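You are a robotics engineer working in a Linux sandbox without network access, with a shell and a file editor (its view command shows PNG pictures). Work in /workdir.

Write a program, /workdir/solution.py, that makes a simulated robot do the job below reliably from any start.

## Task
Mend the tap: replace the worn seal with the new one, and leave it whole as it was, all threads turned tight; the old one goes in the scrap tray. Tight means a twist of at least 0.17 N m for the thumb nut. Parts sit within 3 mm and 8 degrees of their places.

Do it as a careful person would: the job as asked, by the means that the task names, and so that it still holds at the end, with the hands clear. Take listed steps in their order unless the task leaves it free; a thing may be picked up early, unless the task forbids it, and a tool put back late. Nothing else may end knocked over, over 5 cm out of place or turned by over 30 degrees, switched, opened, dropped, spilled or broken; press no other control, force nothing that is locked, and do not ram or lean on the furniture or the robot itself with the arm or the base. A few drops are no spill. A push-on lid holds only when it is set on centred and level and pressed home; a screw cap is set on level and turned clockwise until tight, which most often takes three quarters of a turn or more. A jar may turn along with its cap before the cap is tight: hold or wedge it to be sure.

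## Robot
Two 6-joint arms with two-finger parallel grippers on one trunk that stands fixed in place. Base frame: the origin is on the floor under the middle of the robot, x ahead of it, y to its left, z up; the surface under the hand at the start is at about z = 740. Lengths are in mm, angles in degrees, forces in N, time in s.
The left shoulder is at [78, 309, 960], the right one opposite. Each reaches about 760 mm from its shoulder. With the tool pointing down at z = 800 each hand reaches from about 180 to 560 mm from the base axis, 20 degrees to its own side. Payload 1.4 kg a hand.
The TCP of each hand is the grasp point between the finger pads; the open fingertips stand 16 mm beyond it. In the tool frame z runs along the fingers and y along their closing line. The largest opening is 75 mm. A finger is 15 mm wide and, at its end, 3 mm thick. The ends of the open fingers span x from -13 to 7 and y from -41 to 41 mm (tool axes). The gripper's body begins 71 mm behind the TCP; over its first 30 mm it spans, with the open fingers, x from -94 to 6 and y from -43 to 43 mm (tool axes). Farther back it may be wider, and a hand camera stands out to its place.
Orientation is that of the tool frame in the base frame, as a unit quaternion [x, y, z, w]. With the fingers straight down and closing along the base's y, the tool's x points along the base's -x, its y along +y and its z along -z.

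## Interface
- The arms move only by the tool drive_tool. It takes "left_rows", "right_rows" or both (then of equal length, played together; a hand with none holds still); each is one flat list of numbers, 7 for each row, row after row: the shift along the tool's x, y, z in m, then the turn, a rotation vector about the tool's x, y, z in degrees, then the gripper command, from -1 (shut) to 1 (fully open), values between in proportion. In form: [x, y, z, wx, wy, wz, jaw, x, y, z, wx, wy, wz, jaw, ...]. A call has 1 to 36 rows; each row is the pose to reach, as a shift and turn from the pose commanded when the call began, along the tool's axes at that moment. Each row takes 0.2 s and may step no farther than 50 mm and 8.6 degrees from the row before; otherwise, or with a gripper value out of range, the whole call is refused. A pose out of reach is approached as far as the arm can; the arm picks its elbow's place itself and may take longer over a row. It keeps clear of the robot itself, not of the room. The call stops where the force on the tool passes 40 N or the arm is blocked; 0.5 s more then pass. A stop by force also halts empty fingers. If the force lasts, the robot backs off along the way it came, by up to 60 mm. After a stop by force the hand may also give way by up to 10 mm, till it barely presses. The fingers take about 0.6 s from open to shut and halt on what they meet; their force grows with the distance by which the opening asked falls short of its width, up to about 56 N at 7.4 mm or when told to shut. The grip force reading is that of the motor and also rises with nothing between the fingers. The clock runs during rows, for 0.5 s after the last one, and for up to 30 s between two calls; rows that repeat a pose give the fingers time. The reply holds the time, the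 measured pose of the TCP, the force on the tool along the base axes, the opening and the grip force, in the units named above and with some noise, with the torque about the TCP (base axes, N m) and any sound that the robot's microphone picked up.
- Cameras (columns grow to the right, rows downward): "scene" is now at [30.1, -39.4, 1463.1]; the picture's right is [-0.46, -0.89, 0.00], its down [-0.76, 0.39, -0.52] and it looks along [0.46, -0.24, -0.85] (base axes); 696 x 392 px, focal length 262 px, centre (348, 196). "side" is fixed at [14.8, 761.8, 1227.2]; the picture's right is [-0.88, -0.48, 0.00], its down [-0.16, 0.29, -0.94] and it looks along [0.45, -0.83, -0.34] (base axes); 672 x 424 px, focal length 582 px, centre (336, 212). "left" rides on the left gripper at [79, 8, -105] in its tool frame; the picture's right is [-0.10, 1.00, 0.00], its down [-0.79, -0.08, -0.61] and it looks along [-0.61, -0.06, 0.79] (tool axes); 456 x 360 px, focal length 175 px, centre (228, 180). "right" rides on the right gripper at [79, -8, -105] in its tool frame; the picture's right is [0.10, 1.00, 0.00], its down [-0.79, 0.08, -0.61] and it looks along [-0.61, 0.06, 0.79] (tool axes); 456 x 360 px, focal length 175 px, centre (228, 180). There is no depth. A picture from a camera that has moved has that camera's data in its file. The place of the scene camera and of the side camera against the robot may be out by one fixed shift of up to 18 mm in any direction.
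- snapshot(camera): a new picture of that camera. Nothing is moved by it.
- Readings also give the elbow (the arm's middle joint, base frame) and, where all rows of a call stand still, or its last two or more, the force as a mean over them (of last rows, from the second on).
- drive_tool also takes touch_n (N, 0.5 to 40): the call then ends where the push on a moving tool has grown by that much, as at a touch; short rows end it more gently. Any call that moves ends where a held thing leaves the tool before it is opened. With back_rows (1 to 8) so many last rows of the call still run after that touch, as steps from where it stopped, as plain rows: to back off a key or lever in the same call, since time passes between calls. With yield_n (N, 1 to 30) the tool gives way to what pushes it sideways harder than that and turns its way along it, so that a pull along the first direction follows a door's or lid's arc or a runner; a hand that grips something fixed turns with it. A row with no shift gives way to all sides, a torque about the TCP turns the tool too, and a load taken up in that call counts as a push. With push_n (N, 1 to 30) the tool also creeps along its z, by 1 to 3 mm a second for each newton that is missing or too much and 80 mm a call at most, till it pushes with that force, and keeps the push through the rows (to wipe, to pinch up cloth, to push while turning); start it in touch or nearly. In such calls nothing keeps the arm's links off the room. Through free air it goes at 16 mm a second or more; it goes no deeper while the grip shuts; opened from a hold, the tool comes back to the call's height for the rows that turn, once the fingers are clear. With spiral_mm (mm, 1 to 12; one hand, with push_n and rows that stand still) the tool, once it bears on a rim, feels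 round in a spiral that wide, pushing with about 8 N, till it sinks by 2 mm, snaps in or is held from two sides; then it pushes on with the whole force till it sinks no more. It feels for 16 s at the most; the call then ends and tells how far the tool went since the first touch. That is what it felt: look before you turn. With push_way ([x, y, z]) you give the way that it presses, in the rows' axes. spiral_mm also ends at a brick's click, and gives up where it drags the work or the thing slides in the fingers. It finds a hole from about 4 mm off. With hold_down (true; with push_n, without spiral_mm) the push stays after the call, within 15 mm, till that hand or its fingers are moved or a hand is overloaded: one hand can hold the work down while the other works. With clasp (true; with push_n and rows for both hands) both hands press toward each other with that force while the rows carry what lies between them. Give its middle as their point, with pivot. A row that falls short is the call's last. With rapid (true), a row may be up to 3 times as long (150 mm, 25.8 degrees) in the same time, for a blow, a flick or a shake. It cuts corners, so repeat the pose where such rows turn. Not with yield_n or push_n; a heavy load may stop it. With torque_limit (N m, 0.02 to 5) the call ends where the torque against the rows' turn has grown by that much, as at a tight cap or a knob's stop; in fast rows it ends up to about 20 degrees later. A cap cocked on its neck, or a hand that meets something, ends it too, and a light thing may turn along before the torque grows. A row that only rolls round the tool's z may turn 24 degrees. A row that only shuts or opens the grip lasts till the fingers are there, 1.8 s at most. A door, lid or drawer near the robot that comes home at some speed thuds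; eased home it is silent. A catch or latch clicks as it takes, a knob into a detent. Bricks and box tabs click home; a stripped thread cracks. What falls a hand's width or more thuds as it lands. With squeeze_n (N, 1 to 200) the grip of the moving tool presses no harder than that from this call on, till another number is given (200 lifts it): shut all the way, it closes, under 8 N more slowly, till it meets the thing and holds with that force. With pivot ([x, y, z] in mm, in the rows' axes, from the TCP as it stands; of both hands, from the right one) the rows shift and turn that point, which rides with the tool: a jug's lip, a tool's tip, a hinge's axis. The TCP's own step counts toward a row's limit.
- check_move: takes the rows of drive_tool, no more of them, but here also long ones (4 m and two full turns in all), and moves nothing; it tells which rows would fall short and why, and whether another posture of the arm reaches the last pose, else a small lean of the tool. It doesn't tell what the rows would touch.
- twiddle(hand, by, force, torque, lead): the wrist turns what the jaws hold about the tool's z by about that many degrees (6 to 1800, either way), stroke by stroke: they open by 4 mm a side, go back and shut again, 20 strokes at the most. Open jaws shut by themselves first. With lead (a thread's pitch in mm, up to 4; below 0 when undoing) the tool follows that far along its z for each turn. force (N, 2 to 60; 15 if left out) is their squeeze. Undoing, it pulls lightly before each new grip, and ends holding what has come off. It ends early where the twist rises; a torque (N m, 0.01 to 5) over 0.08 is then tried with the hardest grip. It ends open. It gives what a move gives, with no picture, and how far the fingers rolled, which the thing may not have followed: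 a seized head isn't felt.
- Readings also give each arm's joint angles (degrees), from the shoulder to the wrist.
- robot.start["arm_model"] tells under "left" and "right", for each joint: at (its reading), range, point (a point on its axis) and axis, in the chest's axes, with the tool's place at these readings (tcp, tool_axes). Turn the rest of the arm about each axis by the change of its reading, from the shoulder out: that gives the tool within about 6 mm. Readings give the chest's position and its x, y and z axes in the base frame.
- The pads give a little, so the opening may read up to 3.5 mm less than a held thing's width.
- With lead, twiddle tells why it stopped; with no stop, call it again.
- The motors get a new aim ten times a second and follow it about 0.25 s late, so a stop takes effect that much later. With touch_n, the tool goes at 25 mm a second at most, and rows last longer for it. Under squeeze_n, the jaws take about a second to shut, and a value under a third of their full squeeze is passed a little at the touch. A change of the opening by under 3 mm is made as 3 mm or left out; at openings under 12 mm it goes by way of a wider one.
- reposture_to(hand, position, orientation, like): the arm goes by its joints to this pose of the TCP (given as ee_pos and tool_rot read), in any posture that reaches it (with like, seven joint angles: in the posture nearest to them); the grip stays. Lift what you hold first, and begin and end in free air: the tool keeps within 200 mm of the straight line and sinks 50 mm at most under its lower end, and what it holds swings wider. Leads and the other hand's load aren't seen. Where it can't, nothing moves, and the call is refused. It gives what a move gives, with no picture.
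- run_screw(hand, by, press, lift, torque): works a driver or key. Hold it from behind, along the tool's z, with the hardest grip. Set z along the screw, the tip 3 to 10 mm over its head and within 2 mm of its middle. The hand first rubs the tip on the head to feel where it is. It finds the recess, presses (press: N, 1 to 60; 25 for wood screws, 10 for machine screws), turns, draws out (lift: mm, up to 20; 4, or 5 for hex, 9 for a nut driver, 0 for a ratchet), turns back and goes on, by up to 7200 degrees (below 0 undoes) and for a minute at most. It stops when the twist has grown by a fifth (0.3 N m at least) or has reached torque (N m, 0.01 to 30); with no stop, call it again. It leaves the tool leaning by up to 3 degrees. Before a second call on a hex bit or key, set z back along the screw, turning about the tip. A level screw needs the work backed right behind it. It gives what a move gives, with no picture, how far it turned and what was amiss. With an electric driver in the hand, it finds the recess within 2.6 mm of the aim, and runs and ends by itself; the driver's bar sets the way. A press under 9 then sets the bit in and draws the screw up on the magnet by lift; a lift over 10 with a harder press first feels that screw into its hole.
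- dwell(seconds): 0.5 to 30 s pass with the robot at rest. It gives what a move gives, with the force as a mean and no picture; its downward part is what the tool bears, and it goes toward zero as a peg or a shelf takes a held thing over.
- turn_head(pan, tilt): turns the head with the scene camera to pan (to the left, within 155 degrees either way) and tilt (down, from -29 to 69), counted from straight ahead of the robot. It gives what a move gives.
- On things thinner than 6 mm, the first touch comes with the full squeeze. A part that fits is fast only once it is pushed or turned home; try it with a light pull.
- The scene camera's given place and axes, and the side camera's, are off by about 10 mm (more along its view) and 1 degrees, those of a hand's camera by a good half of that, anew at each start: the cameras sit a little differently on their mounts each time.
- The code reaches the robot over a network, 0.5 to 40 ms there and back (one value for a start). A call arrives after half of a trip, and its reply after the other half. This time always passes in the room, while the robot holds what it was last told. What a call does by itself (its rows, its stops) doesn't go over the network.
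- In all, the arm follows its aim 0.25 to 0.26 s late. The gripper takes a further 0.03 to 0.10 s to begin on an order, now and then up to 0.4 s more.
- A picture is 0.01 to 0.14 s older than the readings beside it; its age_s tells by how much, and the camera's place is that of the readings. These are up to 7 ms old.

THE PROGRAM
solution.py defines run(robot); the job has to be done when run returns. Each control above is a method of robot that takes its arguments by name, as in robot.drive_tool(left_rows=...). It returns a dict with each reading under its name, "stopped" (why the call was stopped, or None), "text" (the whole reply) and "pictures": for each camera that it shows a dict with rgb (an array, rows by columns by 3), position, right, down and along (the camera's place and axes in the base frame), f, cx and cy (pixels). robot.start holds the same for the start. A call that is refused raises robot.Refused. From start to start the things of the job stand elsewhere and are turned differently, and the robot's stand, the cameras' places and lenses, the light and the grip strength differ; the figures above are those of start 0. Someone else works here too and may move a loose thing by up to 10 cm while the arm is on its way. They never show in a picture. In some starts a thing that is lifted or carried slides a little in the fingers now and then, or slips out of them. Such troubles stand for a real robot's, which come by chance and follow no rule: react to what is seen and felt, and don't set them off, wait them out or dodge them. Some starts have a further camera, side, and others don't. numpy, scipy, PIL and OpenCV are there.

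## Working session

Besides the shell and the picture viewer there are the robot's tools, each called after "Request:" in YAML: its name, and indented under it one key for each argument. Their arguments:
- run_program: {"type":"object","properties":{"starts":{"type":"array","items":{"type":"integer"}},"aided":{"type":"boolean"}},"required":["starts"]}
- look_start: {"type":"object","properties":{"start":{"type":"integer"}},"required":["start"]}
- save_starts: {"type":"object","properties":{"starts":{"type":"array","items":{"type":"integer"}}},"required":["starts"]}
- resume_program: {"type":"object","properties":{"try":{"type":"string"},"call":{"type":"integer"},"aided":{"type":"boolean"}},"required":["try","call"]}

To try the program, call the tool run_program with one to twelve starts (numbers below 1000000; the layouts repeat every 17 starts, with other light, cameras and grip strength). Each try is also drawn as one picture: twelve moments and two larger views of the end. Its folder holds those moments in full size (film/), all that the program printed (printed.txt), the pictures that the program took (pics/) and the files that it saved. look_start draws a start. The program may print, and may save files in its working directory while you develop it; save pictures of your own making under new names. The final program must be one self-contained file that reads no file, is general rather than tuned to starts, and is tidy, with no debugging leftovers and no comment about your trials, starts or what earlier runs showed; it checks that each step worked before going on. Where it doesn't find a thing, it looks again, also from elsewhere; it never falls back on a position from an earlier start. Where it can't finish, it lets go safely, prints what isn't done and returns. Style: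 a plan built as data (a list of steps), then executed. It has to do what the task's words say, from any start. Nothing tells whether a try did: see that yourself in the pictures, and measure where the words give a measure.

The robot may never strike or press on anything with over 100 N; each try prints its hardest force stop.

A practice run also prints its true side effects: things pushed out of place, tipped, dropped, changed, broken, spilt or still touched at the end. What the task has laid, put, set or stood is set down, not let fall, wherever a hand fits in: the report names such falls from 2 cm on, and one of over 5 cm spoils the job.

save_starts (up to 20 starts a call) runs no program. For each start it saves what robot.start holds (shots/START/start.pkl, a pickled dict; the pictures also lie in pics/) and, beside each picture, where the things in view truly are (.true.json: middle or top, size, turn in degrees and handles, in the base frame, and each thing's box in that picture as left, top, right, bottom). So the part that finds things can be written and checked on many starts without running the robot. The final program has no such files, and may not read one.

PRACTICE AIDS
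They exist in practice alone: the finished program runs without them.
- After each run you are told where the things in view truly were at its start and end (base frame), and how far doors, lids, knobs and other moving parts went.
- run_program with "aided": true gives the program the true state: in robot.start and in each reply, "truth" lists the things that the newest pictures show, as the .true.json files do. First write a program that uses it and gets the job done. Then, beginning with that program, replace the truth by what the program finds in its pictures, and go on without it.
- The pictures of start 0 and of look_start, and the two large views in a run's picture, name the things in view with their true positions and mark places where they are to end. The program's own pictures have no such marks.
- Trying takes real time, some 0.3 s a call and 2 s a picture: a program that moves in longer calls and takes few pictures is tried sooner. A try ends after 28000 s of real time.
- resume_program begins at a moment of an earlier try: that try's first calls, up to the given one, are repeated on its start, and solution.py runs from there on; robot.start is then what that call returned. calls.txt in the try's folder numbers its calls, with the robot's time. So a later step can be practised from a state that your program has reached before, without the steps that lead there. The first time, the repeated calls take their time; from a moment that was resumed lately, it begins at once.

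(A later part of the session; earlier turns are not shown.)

```bash
cd /workdir; cat src/g_job.py; cat dev/hooks.py; cat dev/blob.sh; cat dev/replay.py
```

```text
# ---------------------------------------------------------------- the job

BENCH = 752.0  # about the height of the board's top, which is then measured
TRAY_FLOOR = 4.0
PITCH = 1.0
THREAD_START = 99.2  # the height at which a nut begins to grip its thread
NUT_GAPE = 34.0


class Thread:
    """Turning a nut on its stud, a quarter turn at a stroke, with the hand of that side."""

    def __init__(self, rig, nut):
        self.rig, self.nut = rig, nut
        self.arm = rig.left if nut.home[1, 3] > 0 else rig.right
        self.low, self.high = (-75, 15) if self.arm is rig.left else (-15, 75)
        self.errors = {}  # the joints' reading errors at the two ends of a stroke
        self.yaw = None
        for self.tilt in range(20, 46, 2):
            if self.arm.reaches(*(self.hand(yaw, z) for yaw in np.linspace(self.low, self.high, 3) for z in (93, 125))):
                return
        raise Trouble(f'the {nut.name} is out of reach')

    @property
    def height(self):
        return self.nut.place[2, 3]

    def hand(self, yaw, z=None):
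        """The hand's pose on the nut, when that is at height z."""
        on_stud = flat(*self.nut.home[:2, 3], self.height if z is None else z)
        return self.rig.stand.pose @ on_stud @ self.nut.kind.hold(yaw, self.tilt)

    def measure(self, doubt=0.7):
        """Look where the hand is, and how high the nut is on its stud."""
        rig, nut = self.rig, self.nut
        for doubt in (doubt, 2.5):
            pic = rig.look(self.arm)
            if pic.score < 0.45:
                raise Lost(rig.stand)
            self.errors[self.yaw] = self.arm.error.copy()
            spread = np.diag(np.square([0.3, 0.3, doubt, 0.1, 0.1, 0.01]))
            T, score = rig.locate(nut, pic, rig.view(self.arm), nut.pose, spread)
            if score > 0.5:
                nut.place = flat(*nut.home[:2, 3], T[2, 3])
                return
        raise Lost(nut)

    def centre(self):
        self.measure()
        self.arm.settle(self.hand(self.yaw), 1.5, 1.5, 4)

    def approach(self, first, last):
        """Bring the open fingers round the nut, and learn the arm's errors at both ends of a stroke."""
        self.yaw = last
        self.rig.call_up(self.arm)
        self.rig.travel(self.arm, raised(self.hand(last), 28), NUT_GAPE)
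        self.measure(2.0)
        self.arm.settle(raised(self.hand(last), 22), 2.0, 4)
        self.arm.move(self.hand(last), step=6, free=False)
        self.centre()
        self.play([(NUT_GAPE, first)])
        self.centre()

    def error_at(self, yaw):
        if self.low not in self.errors or self.high not in self.errors:
            return self.arm.error
        share = (yaw - self.low) / (self.high - self.low)
        return (1 - share) * self.errors[self.low] + share * self.errors[self.high]

    def play(self, legs, press=0.0, pace=11.3, **options):
        """Play legs of (opening, yaw) in one call: the fingers are set, then the hand turns to that yaw.

        Shut fingers aim lower by press.
        """
        arm, since, commands, jaws = self.arm, self.arm.q, [], []
        for jaw, end in legs:
            path = [since]
            for yaw in np.linspace(self.yaw, end, int(abs(end - self.yaw) / pace) + 2)[1:]:
                q = arm.joints(raised(self.hand(yaw), -press * (jaw == 0)), path[-1])
                if q is None:
                    raise Trouble(f'the {self.nut.name} is out of reach')
                path.append(q + arm.error - self.error_at(yaw))
            leg = [commands[-1] if commands else arm.drive(since, 0)] + arm.lead(path[1:], since)
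            commands, jaws, since, self.yaw = commands + leg, jaws + [jaw] * len(leg), path[-1], end
        arm.send(commands + commands[-1:], jaws + jaws[-1:], rapid=True, **options)
        self.rig.state[arm.errors] = self.error_at(self.yaw)

    def stroke(self, first, last, **options):
        """Take a new grip and turn the nut."""
        self.play([(NUT_GAPE, first)] * int(self.yaw != first) + [(0, last)], press=1.0, **options)
        if self.arm.opening < self.nut.kind.width - 6:
            raise Lost(self.nut)
        self.nut.place[2, 3] = np.clip(self.height + PITCH * (last - first) / 360, self.nut.home[2, 3], THREAD_START)

    def pull(self):
        """Pull lightly at the nut; gives whether it came off."""
        arm, before = self.arm, self.arm.pose
        for arm.load in (0.4, 2.5, 5.0):
            arm.move(raised(before, 14), step=5, free=False)
            if gap(arm.pose, before)[2] > 8:
                self.nut.put(arm.pose @ inv(before) @ self.nut.pose, arm)
                arm.load = self.nut.kind.weight
                return True
        arm.load = 0.0
        arm.move(raised(before, -1), step=5, free=False)
        return False

    def undo(self):
        """Turn the nut off; it ends in the fingers."""
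        self.approach(self.low, self.high)
        for count in range(1, 45):
            self.stroke(self.low, self.high, squeeze_n=200)
            lifted = gap(self.arm.pose, self.hand(self.high))[2] > 3.5
            if (lifted or self.height > THREAD_START - 0.1) and self.pull():
                return
            if count % 7 == 0:
                self.play([(NUT_GAPE, self.low)])
                self.centre()
        raise Trouble(f'the {self.nut.name} does not come off')


class Mender(Hands):
    """The steps of the job."""

    def survey(self, _):
        for arm in (self.left, self.right):
            arm.reset(self.resting(arm))
        pic, view = self.overview()
        board = pic.read @ view
        self.state[self.BOARD_AT] = *board[:3, 3], yaw_of(board)
        seal = self.parts['new seal']
        T, score = self.search(seal, pic, view)
        if score > 0.65:
            self.settle_down(seal, T)
        for arm in (self.right, self.left):
            self.call_up(arm)
            for place in (-100, arm.sign * 190, 100), (-75, arm.sign * 160, 50):
                arm.move(hand_pose(place, 0, 10), step=30, turn=8)
                self.calibrate(arm, self.snapshot(arm.side))
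                self.look(arm)
        if seal.place is None:
            self.seek(seal)

    def parking(self, part):
        x, y = part.kind.parking
        spots = {arm: self.spots(part, (x, y * arm.sign))[:25] for arm in (self.left, self.right)}
        return spots.get

    def unscrew(self, nut):
        thread = Thread(self, nut)
        thread.undo()
        arm, hold = thread.arm, inv(nut.place)
        relief, cloud = Relief(self.others(nut), 6), hand_cloud(nut.kind.gape)
        for spot, swing in itertools.product(self.parking(nut)(arm), (0, 25, -25)):
            goal = spot @ flat(0, 0, 0, arm.heading(spot) - yaw_of(hold) + swing)
            if self.workable(arm, goal, hold, relief, cloud):
                self.set_down(nut, goal)
                return self.observe(nut, arm, 4)
        raise Trouble(f'there is no room for the {nut.name}')

    def fetch(self, part, goals, **options):
        """Take a part in such a way that it can be put at one of the goals; gives that goal, or None."""
        for _ in range(4):
            plan = self.plan(part, goals(), **options)
            if plan is None:
                return None
            if self.take(part, *plan[:2]):
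                return plan[2]
        raise Lost(part)

    def park(self, part):
        goal = self.fetch(part, lambda: self.parking(part))
        if goal is None:
            raise Trouble(f'there is no room for the {part.name}')
        arm = part.holder
        self.set_down(part, goal)
        self.observe(part, arm, 4)

    def scrap(self, part):
        tray = self.parts['tray']
        for _ in range(2):
            goal = self.fetch(part, lambda: lambda arm: [raised(tray.pose, TRAY_FLOOR)], arms=[self.right], tilts=range(10, 31, 5), into=tray)
            if goal is not None:
                return self.set_down(part, goal)
            goal = self.fetch(part, lambda: lambda arm: self.spots(part, (-80, -self.board[1, 3]))[:25])
            arm = part.holder
            self.set_down(part, goal)
            self.observe(part, arm, 4)

    def insert(self, part, goal, sink):
        """Set a held part on the studs or in its seat; goal is its pose there, in the stand's frame."""
        arm = part.holder

        def hand(z, shift=(0, 0)):
            return self.stand.pose @ flat(*(goal[:2, 3] + shift), z, yaw_of(goal)) @ inv(part.place)

        self.inspect(part)
        self.travel(arm, hand(part.entry + 14))
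        for attempt in range(10):
            shift = 0.4 * attempt ** 0.7 * np.array([np.cos(2.4 * attempt), np.sin(2.4 * attempt)])
            for _ in range(4):
                self.inspect(part, 1.0)
                before = arm.pose
                aimed = arm.settle(arm.swung(hand(part.entry, shift), 4), 0.5, 1.5, 0.5 if part.kind.turns else 3, part.place[:3, 3])
                if aimed and norm(gap(arm.pose, before)[:3]) < 3:
                    break
            arm.dip(part.pose[2, 3] - part.entry + 7)
            self.inspect(part, 1.0)
            if part.pose[2, 3] < part.entry - sink:
                return hand
            self.inspect(part, 1.0, part.entry)
            arm.move(arm.swung(arm.pose, 6), step=4, free=False)
        raise Trouble(f'the {part.name} does not go on')

    def mount(self, part):
        turns = (0,) if part.kind.turns == 360 else (0, 180) if part.kind.turns else range(0, 360, 15)
        goal = self.fetch(part, lambda: lambda arm: [self.stand.pose @ part.home @ flat(0, 0, 0, yaw) for yaw in sorted(turns, key=lambda t: abs(wrapped(t)))], into=self.stand)
        if goal is None:
            raise Trouble('relay')
        arm = part.holder
        hand = self.insert(part, inv(self.stand.pose) @ goal, min(2.5, 0.5 * (part.entry - part.home[2, 3])))
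        arm.move(hand(part.home[2, 3] + 2), step=3, free=False)
        arm.load = -1.0
        arm.move(hand(part.home[2, 3] - 2), step=2, free=False)
        self.inspect(part, 1.0)
        self.release(part, self.stand)
        self.observe(part, arm, 1)


PLAN = [
    ('survey', None),
    ('unscrew', 'left nut'),
    ('unscrew', 'right nut'),
    ('park', 'flange'),
    ('park', 'body'),
    ('scrap', 'worn seal'),
    ('mount', 'new seal'),
    ('mount', 'body'),
    ('mount', 'flange'),
]


def run(robot):
    mender = Mender(robot)
    for action, name in PLAN:
        getattr(mender, action)(mender.parts.get(name))


# ======== dev hooks
import pickle, time, base64, traceback
np.set_printoptions(suppress=True, linewidth=220, precision=2)
LOG, RAW = [], []
class Spy:
    def __init__(s, robot): s.r = robot; s.start = robot.start; s.Refused = robot.Refused; s.last = robot.start; s.truth = robot.start.get('truth'); s.n = 0; s.time = robot.start.get('time', 0)
    def __getattr__(s, name):
        f = getattr(s.r, name)
        def call(**kw):
            r = f(**kw); s.n += 1
            if name != 'snapshot': s.last = r; s.time = r.get('time', s.time)
            if 'truth' in r: s.truth = r['truth']
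            if r.get('stopped'): print('   STOPPED', s.n, r['stopped'])
            for l in r['text'].split('\n'):
                if name != 'snapshot' and not l.startswith(('time', 'left', 'right', 'chest', 'head')): print('   TEXT', s.n, l)
            return r
        return call
def say(rig, *a): print(f'[{rig.robot.n} {rig.robot.time:.0f}s]', *a)
TRUE = {'left nut': 'thumb nut', 'right nut': 'thumb nut', 'flange': 'nozzle flange', 'body': 'valve body', 'stand': 'tap stand', 'tray': 'scrap tray'}
def true_of(rig, part, T):
    c = [t for t in rig.robot.truth or [] if t['name'] == TRUE.get(part.name, part.name)]
    b = [t for t in (rig.robot.truth or []) + (rig.robot.start.get('truth') or []) if t['name'] == 'green parts board']
    if not c or not b or T is None: return ''
    mid = {'body': (-5.5, -16, 17), 'flange': (0, 0, 29), 'stand': (0, 0, 52), 'tray': (0, 0, 14)}.get(part.name, (0, 0, 8 if 'nut' in part.name else 6))
    d = min(((np.array(t['centre']) - b[0]['centre'] - (0, 0, 6) - apply(T, mid), t) for t in c), key=lambda x: norm(x[0]))
    return f"true-est {d[0].round(1)} yaw {d[1]['yaw'] + 90:.0f} tilt {d[1]['tilt']}"
def wrap(cls, name, after):
    f = getattr(cls, name)
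    def g(self, *a, **k):
        pre = self.pose if isinstance(self, Arm) else a[0].pose if a and isinstance(a[0], Arm) else None
        n0 = getattr(self, 'robot', None) and self.robot.n
        r = f(self, *a, **k); after(self, r, pre, n0, *a, **k); return r
    setattr(cls, name, g)
def keep(rig, side, pic, view, tag):
    arm = getattr(rig, side, rig.left)
    LOG.append(dict(tag=tag, n=rig.robot.n, side=side, rgb=pic.rgb, read=pic.read, focal=pic.focal, centre=pic.centre, view=view, mount=arm.mount, opening=arm.opening, q=arm.q.copy(), state=rig.state.copy(),
                    parts={k: p.pose.copy() for k, p in rig.parts.items() if p.place is not None}, truth=rig.robot.truth, hands={a.side: (a.pose, a.opening) for a in (rig.left, rig.right)}))
def on_look(rig, pic, pre, n0, arm):
    keep(rig, arm.side, pic, rig.view(arm), STEP[0])
    say(rig, f'look#{len(LOG) - 1}', arm.side[0], 'jump', gap(arm.pose, pre)[:3].round(1), [(round(float(f.score), 2), f.count) for f in pic.fits], 'stand', rig.state[16:].round(1))
def on_locate(rig, r, pre, n0, part, pic, view, guess, spread, *m):
    if sys._getframe(2).f_code.co_name == 'search': return
    T, score = r
    if LOG and LOG[-1]['rgb'] is pic.rgb: LOG[-1]['parts'][part.name] = T
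    say(rig, '  ', part.name, T[:3, 3].round(1), rotvec(T).round(1), 'moved', gap(T, guess)[:3].round(1), 'score', round(score, 2), true_of(rig, part, T))
def on_search(rig, r, pre, n0, part, pic, view): say(rig, 'SEARCH', part.name, r[0] is not None and r[0][:3, 3].round(1), round(r[1], 2), true_of(rig, part, r[0]))
def on_settle(arm, r, pre, n0, goal, within, height, yaw=2, point=(0, 0, 0), **k):
    o = pose(point); say(arm.rig, '   settle', r, arm.robot.n - n0, 'from', gap(pre @ o, goal @ o)[:3].round(1), 'to', gap(arm.pose @ o, goal @ o).round(1))
def on_move(arm, r, pre, n0, *poses, **k): say(arm.rig, '   move', arm.side[0], poses[-1][:3, 3].round(0), 'miss', gap(arm.pose, poses[-1]).round(1), 'F', arm.force, 'load', arm.load)
def on_send(arm, r, pre, n0, commands, jaws, **o):
    RAW.append(dict(side=arm.side, n=arm.robot.n, cmds=np.array(commands), q=arm.q.copy(), way=arm.way.copy(), force=arm.force, torque=arm.torque, opening=arm.opening, trail=arm.trail.copy(), load=arm.load, pose=arm.pose))
def on_play(th, r, pre, n0, legs, **o):
    a = th.arm; say(th.rig, '   stroke', gap(a.pose, th.hand(legs[-1][1])).round(1), a.opening, a.robot.last[a.side + '_grip_force'], 'Tz', a.torque[2], 'z', round(th.nut.place[2, 3], 1))
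def on_plan(rig, r, pre, n0, part, *a, **k): say(rig, 'PLAN', part.name, r and (r[0].side, 'yaw', round(yaw_of(part.pose @ r[1])), 'tilt', round(180 - lean_of(r[1])), 'goal', r[2][:3, 3], round(yaw_of(r[2])), 'hand yaw', round(yaw_of(r[2] @ r[1]))))
import sys
STEP = ['']
wrap(Rig, 'look', on_look); wrap(Rig, 'locate', on_locate); wrap(Rig, 'search', on_search); wrap(Arm, 'settle', on_settle); wrap(Arm, 'move', on_move); wrap(Arm, 'send', on_send); wrap(Thread, 'play', on_play); wrap(Hands, 'plan', on_plan)
wrap(Arm, 'grip', lambda arm, r, pre, n0, jaw, **k: say(arm.rig, '   grip', jaw, arm.opening, arm.robot.last[arm.side + '_grip_force'], 'shift', gap(arm.pose, pre)[:3].round(1)))
wrap(Arm, 'dip', lambda arm, r, pre, n0, d: say(arm.rig, '   DIP', round(d, 1), gap(arm.pose, pre).round(1), 'F', arm.force))
wrap(Rig, 'calibrate', lambda rig, f, pre, n0, arm, pic: (keep(rig, arm.side, pic, rig.view(arm), 'cal'), say(rig, 'mount', gap(inv(arm.mount_read) @ arm.mount, np.eye(4)), round(f, 2))))
wrap(Hands, 'overview', lambda rig, r, pre, n0, *a, **k: (keep(rig, 'scene', r[0], r[1], 'overview'), say(rig, 'overview', (r[0].read @ r[1])[:3, 3], rotvec(r[0].read @ r[1]))))
def checkpoint(rig, k):
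    S = dict(k=k, state=rig.state, spread=rig.spread, n=rig.robot.n, arms={a.side: {k: v for k, v in vars(a).items() if k not in ('rig', 'robot')} for a in (rig.left, rig.right)},
             parts={k: dict(place=p.place, holder=p.holder and getattr(p.holder, 'side', 'stand')) for k, p in rig.parts.items()}, start={k: v for k, v in rig.robot.start.items()if k != 'pictures'})
    pickle.dump(S, open(f'ck_{k}.pkl', 'wb'))
def restore(spy):
    S = pickle.loads(base64.b64decode(BLOB)); Arm0 = Arm.__init__
    def init(a, rig, side, index): vars(a).update(S['arms'][side]); a.rig, a.robot = rig, rig.robot
    Arm.__init__ = init; spy.start = S['start']; rig = Mender(spy); spy.n = S['n']; rig.spread = S['spread']; rig.believe(S['state'])
    for k, d in S['parts'].items():
        if k != 'stand': rig.parts[k].place, rig.parts[k].holder = d['place'], d['holder'] and getattr(rig, d['holder'])
    return rig, S['k']
def run(robot):
    spy = Spy(robot); t0 = time.time()
    rig, first = restore(spy) if 'BLOB' in globals() else (Mender(spy), 0)
    try:
        for k, (action, name) in list(enumerate(PLAN))[first:globals().get('LAST', 99)]:
            checkpoint(rig, k); STEP[0] = f'{action} {name}'; say(rig, '=====', k, action, name, 'real', round(time.time() - t0))
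            rig.attempt(action, name) if hasattr(rig, 'attempt') else getattr(rig, action)(rig.parts.get(name))
        checkpoint(rig, k + 1)
        if 'extra' in globals(): extra(rig)
    except Exception: print(traceback.format_exc()[-700:])
    finally:
        pickle.dump(LOG, open('log.pkl', 'wb')); pickle.dump(RAW, open('raw.pkl', 'wb')); say(rig, 'END real', round(time.time() - t0)); print(' ' * 3000 + '.')
#!/bin/bash
# blob.sh runs/NNN/ck_x.pkl -> dev/blob.py
echo "BLOB = '$(base64 -w0 $1)'" > /workdir/dev/blob.py
python3 -c "import pickle;print('call', pickle.load(open('$1','rb'))['n'])"
from load import *
import time
run = sys.argv[1]; log = getlog(run); a, b = int(sys.argv[2]), int(sys.argv[3])
st = pickle.load(open(f"/workdir/shots/{int(run.split('_')[1]) % 17}/start.pkl", 'rb'))
class R:
    def __init__(s, start): s.start = start
m = Mender(R(st)); first = True
for i, e in list(enumerate(log))[a:b]:
    if e['side'] == 'scene' or e['tag'] == 'cal': continue
    arm = getattr(m, e['side']); pic = topic(e); m.snapshot = lambda c: pic
    if first: m.believe(e['state'].copy()); m.spread = np.diag(np.square([0.5] * 12 + [0.3] * 7)); first = False
    arm.travel = np.abs(arm.q - e['q']); arm.q = e['q'].copy(); arm.mount, arm.opening = e['mount'], e['opening']
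    arm.mount_read = inv(pic.read) @ arm.forward(arm.q)[0]
    o = m.left if arm is m.right else m.right
    for k, T in e['parts'].items():
        if k != 'stand': m.parts[k].place, m.parts[k].holder = T, None
    t0 = time.time(); pre = arm.pose; m.look(arm)
    old = inv(e['view']) @ arm.mount
    print(i, e['tag'], e['side'][0], 'jump', gap(arm.pose, pre)[:3].round(1), 'vs old', gap(arm.pose, old).round(1), [(round(float(f.score), 2), f.count) for f in pic.fits], m.state[16:].round(1), f'{time.time() - t0:.1f}s')
```

```bash
cd /workdir; cat dev/x2.py; for r in 019_start3 019_start9; do echo == $r; grep -v "look#\|move \|settle\|mount\|overview" runs/$r/printed.txt | cut -c1-170 | head -60; done; grep stroke runs/016_start1/printed.txt | awk '{print $(NF-2)}' | tr '\n' ' '
```

```text
LAST = 1
def extra(rig):
    th = Thread(rig, rig.parts['left nut']); arm = th.arm
    def nutyaw():
        r = rig.robot.snapshot(camera='left')
        return [t['yaw'] for t in r['truth'] if t['name'] == 'thumb nut' and t['centre'][1] > rig.board[1, 3]]
    def rep(tag, look=True): say(rig, 'RAMP', tag, 'cmd', th.yaw, 'lag', round(gap(arm.pose, th.hand(th.yaw))[5], 2), 'T', arm.torque, 'grip', rig.robot.last['left_grip_force'], arm.opening, nutyaw() if look else '')
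    th.approach(th.low, th.high)
    th.play([(0, th.low + 0.1)], squeeze_n=200); rep('grip')
    for d in (2, 4, 6, 8, 12, 20, 30): th.play([(0, th.low + d)]); rep('undo')
    th.play([(0, th.high)]); rep('undo')
    for y in (-15, -35, -45, -55, -60, -65, -69, -72, -75): th.play([(0, y)]); rep('do')
    for sq in (12, 20, 30, 200):
        th.play([(NUT_GAPE, 0)]); th.play([(0, -0.1)], squeeze_n=sq); rep(f'grip {sq}')
        for y in (-2, -4, -6, -9, -13, -20, -40): th.play([(0, y)]); rep(f'more {sq}', y in (-4, -9, -20, -40))
    th.play([(NUT_GAPE, -40)]); arm.move(raised(arm.pose, 40))
== 019_start3
[0 0s] ===== 0 survey None real 0
[4 4s] SEARCH new seal [ 69.9 211.8  -0. ] 0.84 true-est [ 1.1 -1.8  0. ] yaw 83 tilt 0
[20 26s]    left nut [-2.1 47.3 94.1] [-0.  -0.  -0.2] moved [-0.   0.1  1.1] score 0.96 true-est [ 2.1 -1.3 -1.1] yaw 0 tilt 0
[22 28s]    left nut [-2.  47.1 94.2] [-0.  -0.  -0.2] moved [-0.   0.1  0.1] score 0.89 true-est [ 2.  -1.1 -1.2] yaw 0 tilt 0
[24 32s]    stroke [-0.  -2.1  1.9 -0.2  0.1 -0.5] 33.8 0.5 Tz 0.02 z 94.2
[25 32s]    left nut [-1.7 47.3 94. ] [-0.  -0.  -0.2] moved [-0.1  0.  -0.3] score 0.65 true-est [ 1.7 -1.3 -1. ] yaw 0 tilt 0
[27 35s]    stroke [-1.  -0.3  1.2  0.1  0.2  0.8] 23.2 60.5 Tz 0.16 z 94.0
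[28 35s] RAMP grip cmd -74.9 lag 0.82 T [0.04 0.   0.16] grip 60.5 23.2 [-90.0]
[29 36s]    stroke [-0.9 -0.5  1.3 -0.   0.1 -0.7] 23.2 60.2 Tz -0.17 z 94.0
[30 36s] RAMP undo cmd -73 lag -0.73 T [-0.02  0.15 -0.17] grip 60.2 23.2 [-90.0]
[31 38s]    stroke [-0.8 -0.3  1.4 -0.1 -0.  -0.6] 23.2 59.9 Tz -0.14 z 94.0
[32 38s] RAMP undo cmd -71 lag -0.57 T [-0.15 -0.01 -0.14] grip 59.9 23.2 [-88.0]
[33 39s]    stroke [-0.8 -0.4  1.6 -0.1 -0.  -0.1] 23.2 60.0 Tz -0.18 z 94.0
[34 39s] RAMP undo cmd -69 lag -0.06 T [-0.12  0.13 -0.18] grip 60.0 23.2 [-85.0]
[35 40s]    stroke [-0.8 -0.5  1.6 -0.3 -0.1 -0.2] 23.2 59.5 Tz -0.11 z 94.0
[36 40s] RAMP undo cmd -67 lag -0.2 T [-0.12  0.08 -0.11] grip 59.5 23.2 [-83.0]
[37 42s]    stroke [-0.6 -0.4  1.7 -0.1  0.1 -0.1] 23.2 59.7 Tz -0.11 z 94.0
[38 42s] RAMP undo cmd -63 lag -0.08 T [-0.1  -0.11 -0.11] grip 59.7 23.2 [-79.0]
[39 43s]    stroke [-0.8 -0.5  1.7 -0.2  0.1 -0.3] 23.2 59.8 Tz -0.1 z 94.0
[40 43s] RAMP undo cmd -55 lag -0.28 T [-0.08 -0.16 -0.1 ] grip 59.8 23.2 [-71.0]
[41 44s]    stroke [-0.9 -0.3  2.1 -0.2  0.1 -0.1] 23.2 59.7 Tz -0.12 z 94.0
[42 44s] RAMP undo cmd -45 lag -0.05 T [-0.11 -0.05 -0.12] grip 59.7 23.2 [-61.0]
[43 47s]    stroke [-3.5  0.4  3.4 -0.5  0.7 -0.1] 23.2 60.2 Tz -0.04 z 94.0
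[44 47s] RAMP undo cmd 15 lag -0.06 T [-0.32  0.06 -0.04] grip 60.2 23.2 [-1.0]
[45 48s]    stroke [-1.8 -0.6  2.3  0.1 -0.2 -0.1] 23.2 59.8 Tz 0.12 z 94.0
[46 48s] RAMP do cmd -15 lag -0.15 T [0.3  0.14 0.12] grip 59.8 23.2 [-31.0]
[47 50s]    stroke [-1.1 -0.9  2.5  0.5 -0.1 -0.4] 23.2 59.8 Tz 0.06 z 94.0
[48 50s] RAMP do cmd -35 lag -0.39 T [ 0.03 -0.32  0.06] grip 59.8 23.2 [-51.0]
[49 51s]    stroke [-0.8 -1.1  2.3  0.5 -0.2 -0.2] 23.2 60.0 Tz 0.13 z 94.0
[50 51s] RAMP do cmd -45 lag -0.24 T [ 0.05 -0.33  0.13] grip 60.0 23.2 [-61.0]
[51 53s]    stroke [-0.8 -0.8  2.1  0.4 -0.5 -0.3] 23.2 60.0 Tz 0.08 z 94.0
[52 53s] RAMP do cmd -55 lag -0.35 T [ 0.29 -0.12  0.08] grip 60.0 23.2 [-71.0]
[53 54s]    stroke [-0.7 -0.8  1.9  0.4 -0.6 -0. ] 23.2 60.3 Tz 0.1 z 94.0
[54 54s] RAMP do cmd -60 lag -0.01 T [ 0.18 -0.17  0.1 ] grip 60.3 23.2 [-76.0]
[55 56s]    stroke [-0.7 -0.7  1.7  0.6 -0.2 -0.3] 23.2 59.8 Tz 0.11 z 94.0
[56 56s] RAMP do cmd -65 lag -0.33 T [ 0.16 -0.5   0.11] grip 59.8 23.2 [-81.0]
[57 57s]    stroke [-0.8 -0.6  1.7  0.5 -0.3 -0. ] 23.2 60.3 Tz 0.13 z 94.0
[58 57s] RAMP do cmd -69 lag -0.04 T [ 0.25 -0.27  0.13] grip 60.3 23.2 [-85.0]
[59 58s]    stroke [-0.8 -0.6  1.7  0.5 -0.4 -0.1] 23.2 59.8 Tz 0.16 z 94.0
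[60 58s] RAMP do cmd -72 lag -0.06 T [ 0.17 -0.41  0.16] grip 59.8 23.2 [-88.0]
[61 60s]    stroke [-0.8 -0.7  1.5  0.5 -0.5  0.6] 23.2 59.7 Tz 0.16 z 94.0
[62 60s] RAMP do cmd -75 lag 0.6 T [ 0.2  -0.2   0.16] grip 59.7 23.2 [-90.0]
[63 62s]    stroke [ 1.9 -1.2  2.1 -0.1 -0.6  0.2] 34.2 0.1 Tz -0.07 z 94.0
[64 64s]    stroke [ 1.7 -0.6  2.3  0.2 -0.4  0.1] 24.2 14.2 Tz 0.14 z 94.0
[65 64s] RAMP grip 12 cmd -0.1 lag 0.12 T [0.04 0.05 0.14] grip 14.2 24.2 [-90.0]
[66 65s]    stroke [ 2.4 -0.5  2.1  0.1 -0.4  0.4] 24.2 14.4 Tz 0.1 z 94.0
[66 65s] RAMP more 12 cmd -2 lag 0.36 T [0.12 0.07 0.1 ] grip 14.4 24.2 
[67 66s]    stroke [ 2.7 -0.5  1.8  0.2 -0.5  0.5] 24.2 14.8 Tz 0.15 z 94.0
[68 66s] RAMP more 12 cmd -4 lag 0.55 T [0.03 0.04 0.15] grip 14.8 24.2 [-90.0]
[69 68s]    stroke [ 3.2 -0.7  1.9  0.2 -1.   0.2] 24.0 13.6 Tz 0.09 z 94.0
[69 68s] RAMP more 12 cmd -6 lag 0.23 T [0.12 0.04 0.09] grip 13.6 24.0 
[70 69s]    stroke [ 2.7 -0.8  1.7 -0.1 -0.6  0.4] 24.0 12.8 Tz 0.15 z 94.0
[71 69s] RAMP more 12 cmd -9 lag 0.37 T [0.08 0.02 0.15] grip 12.8 24.0 [-90.0]
[72 70s]    stroke [ 3.5 -1.6  1.7 -0.1 -1.   0.5] 23.8 10.9 Tz 0.17 z 94.0
[72 70s] RAMP more 12 cmd -13 lag 0.45 T [0.13 0.02 0.17] grip 10.9 23.8 
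[73 72s]    stroke [ 3.1 -1.8  1.5 -0.2 -0.6  0.9] 23.8 11.3 Tz 0.24 z 94.0
[74 72s] RAMP more 12 cmd -20 lag 0.87 T [0.11 0.05 0.24] grip 11.3 23.8 [-94.0]
[75 73s]    stroke [ 5.2 -5.8  1.9 -0.5 -1.   0.2] 24.0 13.7 Tz 0.12 z 94.0
[76 73s] RAMP more 12 cmd -40 lag 0.23 T [ 0.04 -0.08  0.12] grip 13.7 24.0 [-101.0]
[77 75s]    stroke [ 1.2  0.9  1.4 -0.  -0.5  0.2] 34.0 0.2 Tz -0.07 z 94.0
== 019_start9
[0 0s] ===== 0 survey None real 0
[4 4s] SEARCH new seal [ 42.  226.8  -0.1] 0.9 true-est [ 1.  -1.8  0.1] yaw 162 tilt 0
[20 27s]    left nut [-0.9 46.2 93.1] [-0. -0.  0.] moved [-0.   0.1  0.1] score 0.85 true-est [ 0.9 -0.2 -0.1] yaw 0 tilt 0
[22 29s]    left nut [-0.8 46.1 93. ] [-0. -0. -0.] moved [-0.   0.2 -0. ] score 0.98 true-est [ 0.8 -0.1 -0. ] yaw 0 tilt 0
[23 32s]    stroke [-1.  -0.5 -0.1 -0.1  0.  -0.1] 34.3 0.1 Tz 0.11 z 93.0
[24 32s]    left nut [-1.2 46.  93.2] [ 0. -0.  0.] moved [-0.1 -0.   0.2] score 0.52 true-est [ 1.2  0.  -0.2] yaw 0 tilt 0
[30 40s]    stroke [-1.3  0.1  0.8 -0.3  0.3  0. ] 23.5 52.8 Tz -0.09 z 93.2
[31 40s] RAMP grip cmd -74.9 lag 0.05 T [ 0.18  0.01 -0.09] grip 52.8 23.5 [-90.0]
[32 41s]    stroke [-0.9 -0.3  2.  -0.6 -0.  -0.3] 23.5 53.2 Tz -0.13 z 93.2
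[33 41s] RAMP undo cmd -73 lag -0.33 T [-0.08  0.   -0.13] grip 53.2 23.5 [-88.0]
[34 42s]    stroke [-0.8 -0.   1.9 -0.7 -0.1 -0.3] 23.5 53.0 Tz -0.18 z 93.2
[35 42s] RAMP undo cmd -71 lag -0.3 T [-0.02  0.2  -0.18] grip 53.0 23.5 [-86.0]
[36 44s]    stroke [-1.1  0.1  0.5 -0.7  0.2 -0.8] 23.5 53.0 Tz -0.19 z 93.2
[37 44s] RAMP undo cmd -69 lag -0.77 T [ 0.01 -0.32 -0.19] grip 53.0 23.5 [-85.0]
[38 45s]    stroke [-0.7  0.   1.7 -0.5  0.1 -0.4] 23.5 52.5 Tz -0.13 z 93.2
[39 45s] RAMP undo cmd -67 lag -0.39 T [-0.06 -0.23 -0.13] grip 52.5 23.5 [-83.0]
[40 46s]    stroke [-0.7 -0.2  1.6 -0.6  0.2 -0.3] 23.5 53.0 Tz -0.12 z 93.2
[41 46s] RAMP undo cmd -63 lag -0.27 T [-0.13 -0.13 -0.12] grip 53.0 23.5 [-78.0]
[42 48s]    stroke [-0.5 -0.2  1.6 -0.8  0.  -0.3] 23.5 52.7 Tz -0.1 z 93.2
[43 48s] RAMP undo cmd -55 lag -0.29 T [ 0.05  0.01 -0.1 ] grip 52.7 23.5 [-70.0]
[44 49s]    stroke [-0.3 -0.8  1.3 -0.9  0.  -0.2] 23.5 53.1 Tz -0.08 z 93.2
[45 49s] RAMP undo cmd -45 lag -0.21 T [-0.1  -0.11 -0.08] grip 53.1 23.5 [-60.0]
[46 52s]    stroke [-1.8 -1.6 -1.9 -1.2  0.4  0.2] 23.5 52.9 Tz -0.12 z 93.2
[47 52s] RAMP undo cmd 15 lag 0.2 T [-0.22 -0.25 -0.12] grip 52.9 23.5 [1.0]
[48 53s]    stroke [-0.2 -1.3  0.4 -0.9 -0.2 -0.1] 23.5 53.0 Tz 0.15 z 93.2
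[49 53s] RAMP do cmd -15 lag -0.14 T [0.2  0.22 0.15] grip 53.0 23.5 [-30.0]
[50 55s]    stroke [-0.8 -0.7 -0.1 -0.7 -0.2 -0.1] 23.5 52.6 Tz 0.11 z 93.2
[51 55s] RAMP do cmd -35 lag -0.11 T [ 0.1  -0.02  0.11] grip 52.6 23.5 [-50.0]
[52 56s]    stroke [-0.9 -0.5  0.2 -0.5  0.  -0.4] 23.5 53.0 Tz 0.16 z 93.2
[53 56s] RAMP do cmd -45 lag -0.38 T [ 0.16 -0.35  0.16] grip 53.0 23.5 [-60.0]
[54 58s]    stroke [-1.   0.1  0.3 -0.4 -0.1 -0.1] 23.5 52.7 Tz 0.11 z 93.2
[55 58s] RAMP do cmd -55 lag -0.08 T [0.23 0.02 0.11] grip 52.7 23.5 [-70.0]
[56 59s]    stroke [-1.1  0.2  0.3 -0.3  0.1 -0.2] 23.5 53.2 Tz 0.16 z 93.2
[57 59s] RAMP do cmd -60 lag -0.25 T [ 0.14 -0.48  0.16] grip 53.2 23.5 [-75.0]
[58 60s]    stroke [-1.   0.2  0.8 -0.1 -0.1 -0.1] 23.5 53.4 Tz 0.13 z 93.2
[59 60s] RAMP do cmd -65 lag -0.11 T [ 0.21 -0.12  0.13] grip 53.4 23.5 [-80.0]
[60 62s]    stroke [-1.1  0.6  0.6 -0.1 -0.  -0.3] 23.5 52.5 Tz 0.18 z 93.2
[61 62s] RAMP do cmd -69 lag -0.29 T [ 0.17 -0.46  0.18] grip 52.5 23.5 [-84.0]
[62 63s]    stroke [-1.2  1.   0.6  0.1  0.  -0. ] 23.5 53.1 Tz 0.19 z 93.2
[63 63s] RAMP do cmd -72 lag -0.04 T [ 0.17 -0.39  0.19] grip 53.1 23.5 [-87.0]
[64 65s]    stroke [-1.2  1.3  0.7  0.2  0.2  0.1] 23.5 53.1 Tz 0.21 z 93.2
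[65 65s] RAMP do cmd -75 lag 0.12 T [ 0.24 -0.37  0.21] grip 53.1 23.5 [-90.0]
[66 67s]    stroke [-3.2 -2.5 -3.  -1.   0.6 -0.2] 34.3 0.1 Tz -0.12 z 93.2
[67 69s]    stroke [-3.  -1.3 -2.4 -0.6  0.5 -0.2] 24.7 8.2 Tz 0.05 z 93.2
[68 69s] RAMP grip 12 cmd -0.1 lag -0.22 T [-0.16 -0.11  0.05] grip 8.2 24.7 [-90.0]
[69 70s]    stroke [-2.8 -0.8 -1.9 -0.3  0.5  0.3] 24.7 7.6 Tz 0.2 z 93.2
[69 70s] RAMP more 12 cmd -2 lag 0.32 T [-0.05 -0.03  0.2 ] grip 7.6 24.7 
[70 71s]    stroke [-2.6 -1.2 -1.9 -0.8  0.8  0. ] 24.7 8.2 Tz 0.18 z 93.2
[71 71s] RAMP more 12 cmd -4 lag 0.0 T [0.18 0.08 0.18] grip 8.2 24.7 [-90.0]
[72 73s]    stroke [-2.1 -0.3 -1.7 -0.3  0.6  0.2] 24.7 7.7 Tz 0.15 z 93.2
[72 73s] RAMP more 12 cmd -6 lag 0.18 T [0.07 0.05 0.15] grip 7.7 24.7 
[73 75s]    stroke [-1.6 -1.  -0.6 -0.6  0.3 -0.2] 24.0 13.7 Tz 0.13 z 93.2
[74 75s] RAMP more 12 cmd -9 lag -0.19 T [0.15 0.13 0.13] grip 13.7 24.0 [-90.0]
[75 76s]    stroke [-2.1 -0.5 -0.1 -0.7  0.4  0. ] 24.0 12.3 Tz 0.2 z 93.2
[75 76s] RAMP more 12 cmd -13 lag 0.0 T [ 0.06 -0.13  0.2 ] grip 12.3 24.0 
[76 77s]    stroke [-2.4 -0.7 -1.  -0.6  0.6  0.5] 24.0 12.7 Tz 0.25 z 93.2
[77 77s] RAMP more 12 cmd -20 lag 0.5 T [ 0.13 -0.05  0.25] grip 12.7 24.0 [-94.0]
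[78 79s]    stroke [-0.7 -0.7 -0.5 -0.6  0.3  0.4] 24.2 14.6 Tz 0.24 z 93.2
[79 79s] RAMP more 12 cmd -40 lag 0.39 T [ 0.12 -0.13  0.24] grip 14.6 24.2 [-103.0]
[80 81s]    stroke [-3.5 -1.4 -3.1 -1.   0.9 -0.2] 34.3 0.0 Tz -0.09 z 93.2
-0.09 0.1 -0.1 -0.08 -0.11 -0.13 -0.09 -0.09 0.08 -0.1 -0.1 -0.11 -0.06 -0.11 -0.06 0.09 -0.08 -0.1 -0.12 -0.09 -0.09 -0.06 0.1 -0.07 -0.08 -0.1 -0.09 -0.04 -0.02 -0.07 0.08 -0.14 -0.09 -0.14 -0.12 -0.12 -0.11 0.08 -0.15 -0.09 -0.1 -0.1 -0.12 -0.11 0.07 -0.1 -0.14 -0.08 -0.12 -0.11 -0.09 0.08 -0.13 -0.14 -0.14 -0.12 -0.07 -0.1 
```

```bash
cd /workdir; cat dev/load.py dev/show.py; cat dev/t10.py; ls runs/019_start3 runs/016_start1
```

```text
import glob, pickle, sys, os
exec(''.join(open(f).read() for f in sorted(glob.glob('/workdir/src/[a-z]_*.py'))))
from PIL import Image
np.set_printoptions(suppress=True, linewidth=200, precision=2)
def getlog(n):
    n, _, k = str(n).partition('_')
    return pickle.load(open(glob.glob(f'/workdir/runs/{int(n):03d}_' + (f'start{k}' if k else '*') + '/log.pkl')[0], 'rb'))
def topic(e):
    p = Picture(dict(rgb=e['rgb'], f=e['focal'], cx=e['centre'][0] + .5, cy=e['centre'][1] + .5, position=e['read'][:3, 3], right=e['read'][:3, 0], down=e['read'][:3, 1], along=e['read'][:3, 2]))
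    return p
def draw(pic, es, scale=3, crop=None, label='', flip=True, gain=1.0):
    im = cv2.resize(np.clip(pic.rgb * gain, 0, 255).astype(np.uint8), None, fx=scale, fy=scale, interpolation=cv2.INTER_CUBIC)
    for e, col in zip(es, [(255, 0, 255), (0, 255, 255), (255, 255, 0), (255, 128, 0), (0, 0, 255)] * 3):
        for u in e['uv']:
            x, y = np.rint((u + .5) * scale - .5).astype(int); k = 2 if scale > 2 else 1; im[max(y, 0):y + k, max(x, 0):x + k] = col
    if crop: im = im[crop[1] * scale:crop[3] * scale, crop[0] * scale:crop[2] * scale]
    im = np.ascontiguousarray(im[::-1, ::-1] if flip else im)
    cv2.putText(im, label, (4, 14), cv2.FONT_HERSHEY_SIMPLEX, 0.5, (255, 255, 0), 1)
    return im
def grid(ims, cols, out='/workdir/pics/m.png'):
    ims = list(ims)
    while len(ims) % cols: ims.append(np.zeros_like(ims[0]))
    Image.fromarray(np.vstack([np.hstack(ims[i:i + cols]) for i in range(0, len(ims), cols)])).save(out)
def solids_of(k): return KINDS['nut' if 'nut' in k else k].solids
def overlay(e):
    pic = topic(e); v = e['view']
    G = [(BOARD, v)] + [(solids_of(k), v @ T) for k, T in e['parts'].items() if T is not None] + [(fingers(o), v @ T) for T, o in e['hands'].values()]
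    return [outline(pic, g[0], g[1], [h for h in G if h is not g]) for g in G]
# show.py run cols scale crop overlay(0/1) idx...
from load import *
log = getlog(sys.argv[1]); cols = int(sys.argv[2]); scale = int(sys.argv[3]); crop = tuple(map(int, sys.argv[4].split(','))); ov = int(sys.argv[5])
if len(sys.argv) == 6: print([(i, e['n'], e['tag']) for i, e in enumerate(log)])
else: grid([draw(topic(e), overlay(e) if ov else [], scale, crop, f"{i} n{e['n']} {e['tag']}", flip=e['side'] != 'scene') for i in map(int, sys.argv[6:]) for e in [log[i]]], cols)
from load import *
import time
class R:
    def __init__(s, start): s.start = start
    def turn_head(s, **k): pass
    def snapshot(s, camera): return s.start
for k in map(int, sys.argv[1:]):
    st = pickle.load(open(f'/workdir/shots/{k}/start.pkl', 'rb')); m = Mender(R(st))
    import json
    tr = {}
    for f in glob.glob(f'/workdir/shots/{k}/pics/*.true.json'):
        j = json.load(open(f)); j = j['things'] if isinstance(j, dict) and 'things' in j else j
        for t in j: tr[t['name']] = t
    c = np.array(tr['green parts board']['centre'])
    try:
        pic, view = m.overview(); b = pic.read @ view; m.state[12:16] = *b[:3, 3], yaw_of(b); T, sc = m.search(m.parts['new seal'], pic, view)
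        print(k, c[:2], end=' ')
    except Trouble as e: print(k, e, end=' | ')
    m.state[12:16] = c[0], c[1], 752, 0
    m.parts['new seal'].put(flat(*(np.array(tr['new seal']['centre']) - c)[:2]), None)
    t0 = time.time(); out = []
    for n in ('left nut', 'right nut'):
        th = Thread(m, m.parts[n]); sp = m.parking(m.parts[n])(th.arm)[0]; m.parts[n].put(sp, None); out.append(f'{th.tilt} {sp[:2, 3].astype(int)}')
    def sh(part, r):
        if r is None: out.append(part.name + ' NONE'); return
        out.append(f"{part.name[:4]} {r[0].side[0]} y{yaw_of(part.pose @ r[1]):.0f} t{180 - lean_of(r[1]):.0f} {r[2][:2, 3].round().astype(int)}/{yaw_of(r[2]):.0f}")
    for n in ('flange', 'body'):
        p = m.parts[n]; r = m.plan(p, m.parking(p)); sh(p, r)
        if r: p.put(r[2], None)
    p = m.parts['worn seal']; f = lambda: m.plan(p, lambda a: [raised(m.parts['tray'].pose, 4)], arms=[m.right], tilts=range(10, 31, 5), into=m.parts['tray']); r = f()
    if r is None:
        r = m.plan(p, lambda a: m.spots(p, (-80, -m.board[1, 3]))[:25]); sh(p, r); p.put(r[2], None); r = f()
    sh(p, r)
    if r: p.put(r[2], None)
    for n in ('new seal', 'body', 'flange'):
        p = m.parts[n]; turns = (0,) if p.kind.turns == 360 else (0, 180) if p.kind.turns else range(0, 360, 15)
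        r = m.plan(p, lambda arm: [m.stand.pose @ p.home @ flat(0, 0, 0, yaw) for yaw in sorted(turns, key=lambda t: abs(wrapped(t)))], into=m.stand); sh(p, r); p.put(p.home, m.stand)
        if r: out[-1] += f' h{yaw_of(r[2] @ r[1]):.0f}'
    print(' ; '.join(out), f'{time.time() - t0:.0f}s')
runs/016_start1:
calls.txt
ck_0.pkl
ck_1.pkl
ck_2.pkl
ck_3.pkl
ck_4.pkl
ck_5.pkl
film
film.png
log.pkl
pics
printed.txt
raw.pkl
solution.py

runs/019_start3:
calls.txt
ck_0.pkl
ck_1.pkl
film
film.png
log.pkl
pics
printed.txt
raw.pkl
solution.py
```

```bash
cd /workdir; for r in 019_start3 019_start9; do echo == $r; grep "RAMP \(more\|grip\)" runs/$r/printed.txt | cut -c1-130 | tail -24; done; tail -5 runs/019_start3/calls.txt | cut -c1-200
```

```text
== 019_start3
[79 77s] RAMP grip 20 cmd -0.1 lag 0.12 T [-0.1  -0.04  0.1 ] grip 16.4 23.8 [-101.0]
[80 78s] RAMP more 20 cmd -2 lag 0.8 T [0.08 0.05 0.22] grip 17.2 23.8 
[82 79s] RAMP more 20 cmd -4 lag 0.54 T [0.12 0.02 0.27] grip 17.5 24.0 [-102.0]
[83 81s] RAMP more 20 cmd -6 lag 0.93 T [0.12 0.02 0.24] grip 17.3 24.0 
[85 82s] RAMP more 20 cmd -9 lag 0.57 T [0.09 0.08 0.22] grip 18.1 24.0 [-102.0]
[86 83s] RAMP more 20 cmd -13 lag 0.44 T [0.08 0.04 0.13] grip 18.3 24.0 
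[88 85s] RAMP more 20 cmd -20 lag 0.31 T [0.02 0.07 0.15] grip 15.5 23.8 [-102.0]
[90 86s] RAMP more 20 cmd -40 lag 0.6 T [ 0.11 -0.14  0.23] grip 18.6 24.0 [-103.0]
[93 90s] RAMP grip 30 cmd -0.1 lag 0.35 T [-0.22 -0.04  0.08] grip 27.9 23.5 [-103.0]
[94 91s] RAMP more 30 cmd -2 lag 1.52 T [0.06 0.1  0.29] grip 28.3 23.5 
[96 92s] RAMP more 30 cmd -4 lag 1.55 T [0.16 0.11 0.36] grip 28.1 23.5 [-105.0]
[97 94s] RAMP more 30 cmd -6 lag 1.38 T [0.08 0.13 0.38] grip 28.1 23.5 
[99 95s] RAMP more 30 cmd -9 lag 1.69 T [0.24 0.06 0.4 ] grip 28.7 23.5 [-110.0]
[100 96s] RAMP more 30 cmd -13 lag 1.7 T [0.25 0.08 0.39] grip 29.2 23.5 
[102 98s] RAMP more 30 cmd -20 lag 1.26 T [0.16 0.07 0.32] grip 30.8 24.0 [-112.0]
[104 99s] RAMP more 30 cmd -40 lag 0.91 T [ 0.14 -0.15  0.35] grip 27.2 23.5 [-112.0]
[107 102s] RAMP grip 200 cmd -0.1 lag 0.32 T [-0.34 -0.23  0.06] grip 60.6 23.5 [-112.0]
[108 104s] RAMP more 200 cmd -2 lag 0.74 T [-0.1   0.    0.19] grip 60.4 23.2 
[110 105s] RAMP more 200 cmd -4 lag 1.11 T [0.09 0.09 0.26] grip 60.4 23.2 [-112.0]
[111 106s] RAMP more 200 cmd -6 lag 1.61 T [0.19 0.06 0.37] grip 60.8 23.0 
[113 108s] RAMP more 200 cmd -9 lag 1.88 T [0.29 0.09 0.42] grip 60.3 23.0 [-113.0]
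[114 109s] RAMP more 200 cmd -13 lag 2.19 T [0.35 0.18 0.51] grip 59.9 23.0 
[116 111s] RAMP more 200 cmd -20 lag 2.8 T [0.37 0.15 0.62] grip 59.7 23.0 [-122.0]
[118 112s] RAMP more 200 cmd -40 lag 2.95 T [ 0.32 -0.25  0.72] grip 60.5 23.5 [-133.0]
== 019_start9
[82 82s] RAMP grip 20 cmd -0.1 lag -0.2 T [-0.18 -0.03  0.08] grip 15.6 24.0 [-103.0]
[83 84s] RAMP more 20 cmd -2 lag 1.14 T [-0.06  0.04  0.27] grip 16.1 24.0 
[85 85s] RAMP more 20 cmd -4 lag 1.04 T [0.   0.04 0.32] grip 15.5 24.0 [-105.0]
[86 86s] RAMP more 20 cmd -6 lag 1.04 T [0.03 0.08 0.32] grip 16.3 24.0 
[88 88s] RAMP more 20 cmd -9 lag 0.82 T [0.07 0.15 0.3 ] grip 16.6 24.0 [-107.0]
[89 89s] RAMP more 20 cmd -13 lag 0.77 T [0.05 0.12 0.3 ] grip 17.5 24.2 
[91 90s] RAMP more 20 cmd -20 lag 0.58 T [ 0.02 -0.09  0.23] grip 17.0 24.2 [-107.0]
[93 92s] RAMP more 20 cmd -40 lag 0.79 T [ 0.07 -0.13  0.32] grip 16.4 24.0 [-107.0]
[96 95s] RAMP grip 30 cmd -0.1 lag 0.17 T [-0.26 -0.11  0.09] grip 25.9 23.8 [-107.0]
[97 97s] RAMP more 30 cmd -2 lag 1.24 T [-0.08  0.02  0.31] grip 26.2 23.8 
[99 98s] RAMP more 30 cmd -4 lag 1.21 T [-0.06  0.07  0.37] grip 26.2 23.8 [-109.0]
[100 99s] RAMP more 30 cmd -6 lag 1.32 T [ 0.11 -0.08  0.43] grip 25.6 23.8 
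[102 101s] RAMP more 30 cmd -9 lag 1.7 T [0.11 0.04 0.48] grip 31.9 23.5 [-112.0]
[103 102s] RAMP more 30 cmd -13 lag 1.88 T [0.15 0.14 0.46] grip 31.5 23.5 
[105 104s] RAMP more 30 cmd -20 lag 2.12 T [0.03 0.11 0.51] grip 31.6 23.8 [-119.0]
[107 105s] RAMP more 30 cmd -40 lag 0.33 T [ 0.12 -0.08  0.28] grip 28.3 23.8 [-121.0]
[110 108s] RAMP grip 200 cmd -0.1 lag 0.18 T [-0.15 -0.08  0.19] grip 52.5 24.0 [-121.0]
[111 110s] RAMP more 200 cmd -2 lag 1.89 T [-0.15  0.04  0.46] grip 52.9 24.0 
[113 111s] RAMP more 200 cmd -4 lag 1.73 T [0.28 0.01 0.49] grip 52.9 24.0 [-123.0]
[114 112s] RAMP more 200 cmd -6 lag 1.71 T [ 0.25 -0.09  0.5 ] grip 52.9 24.0 
[116 114s] RAMP more 200 cmd -9 lag 1.29 T [0.2  0.15 0.39] grip 52.9 24.0 [-125.0]
[117 115s] RAMP more 200 cmd -13 lag 1.0 T [ 0.14 -0.01  0.38] grip 52.4 23.8 
[119 117s] RAMP more 200 cmd -20 lag 1.41 T [0.29 0.12 0.42] grip 52.8 23.5 [-126.0]
[121 118s] RAMP more 200 cmd -40 lag 2.47 T [ 0.17 -0.09  0.61] grip 53.2 23.8 [-130.0]
116 110.6 s snapshot
117 112.1 s drive_tool
118 112.1 s snapshot
119 113.5 s drive_tool
120 114.8 s drive_tool
```

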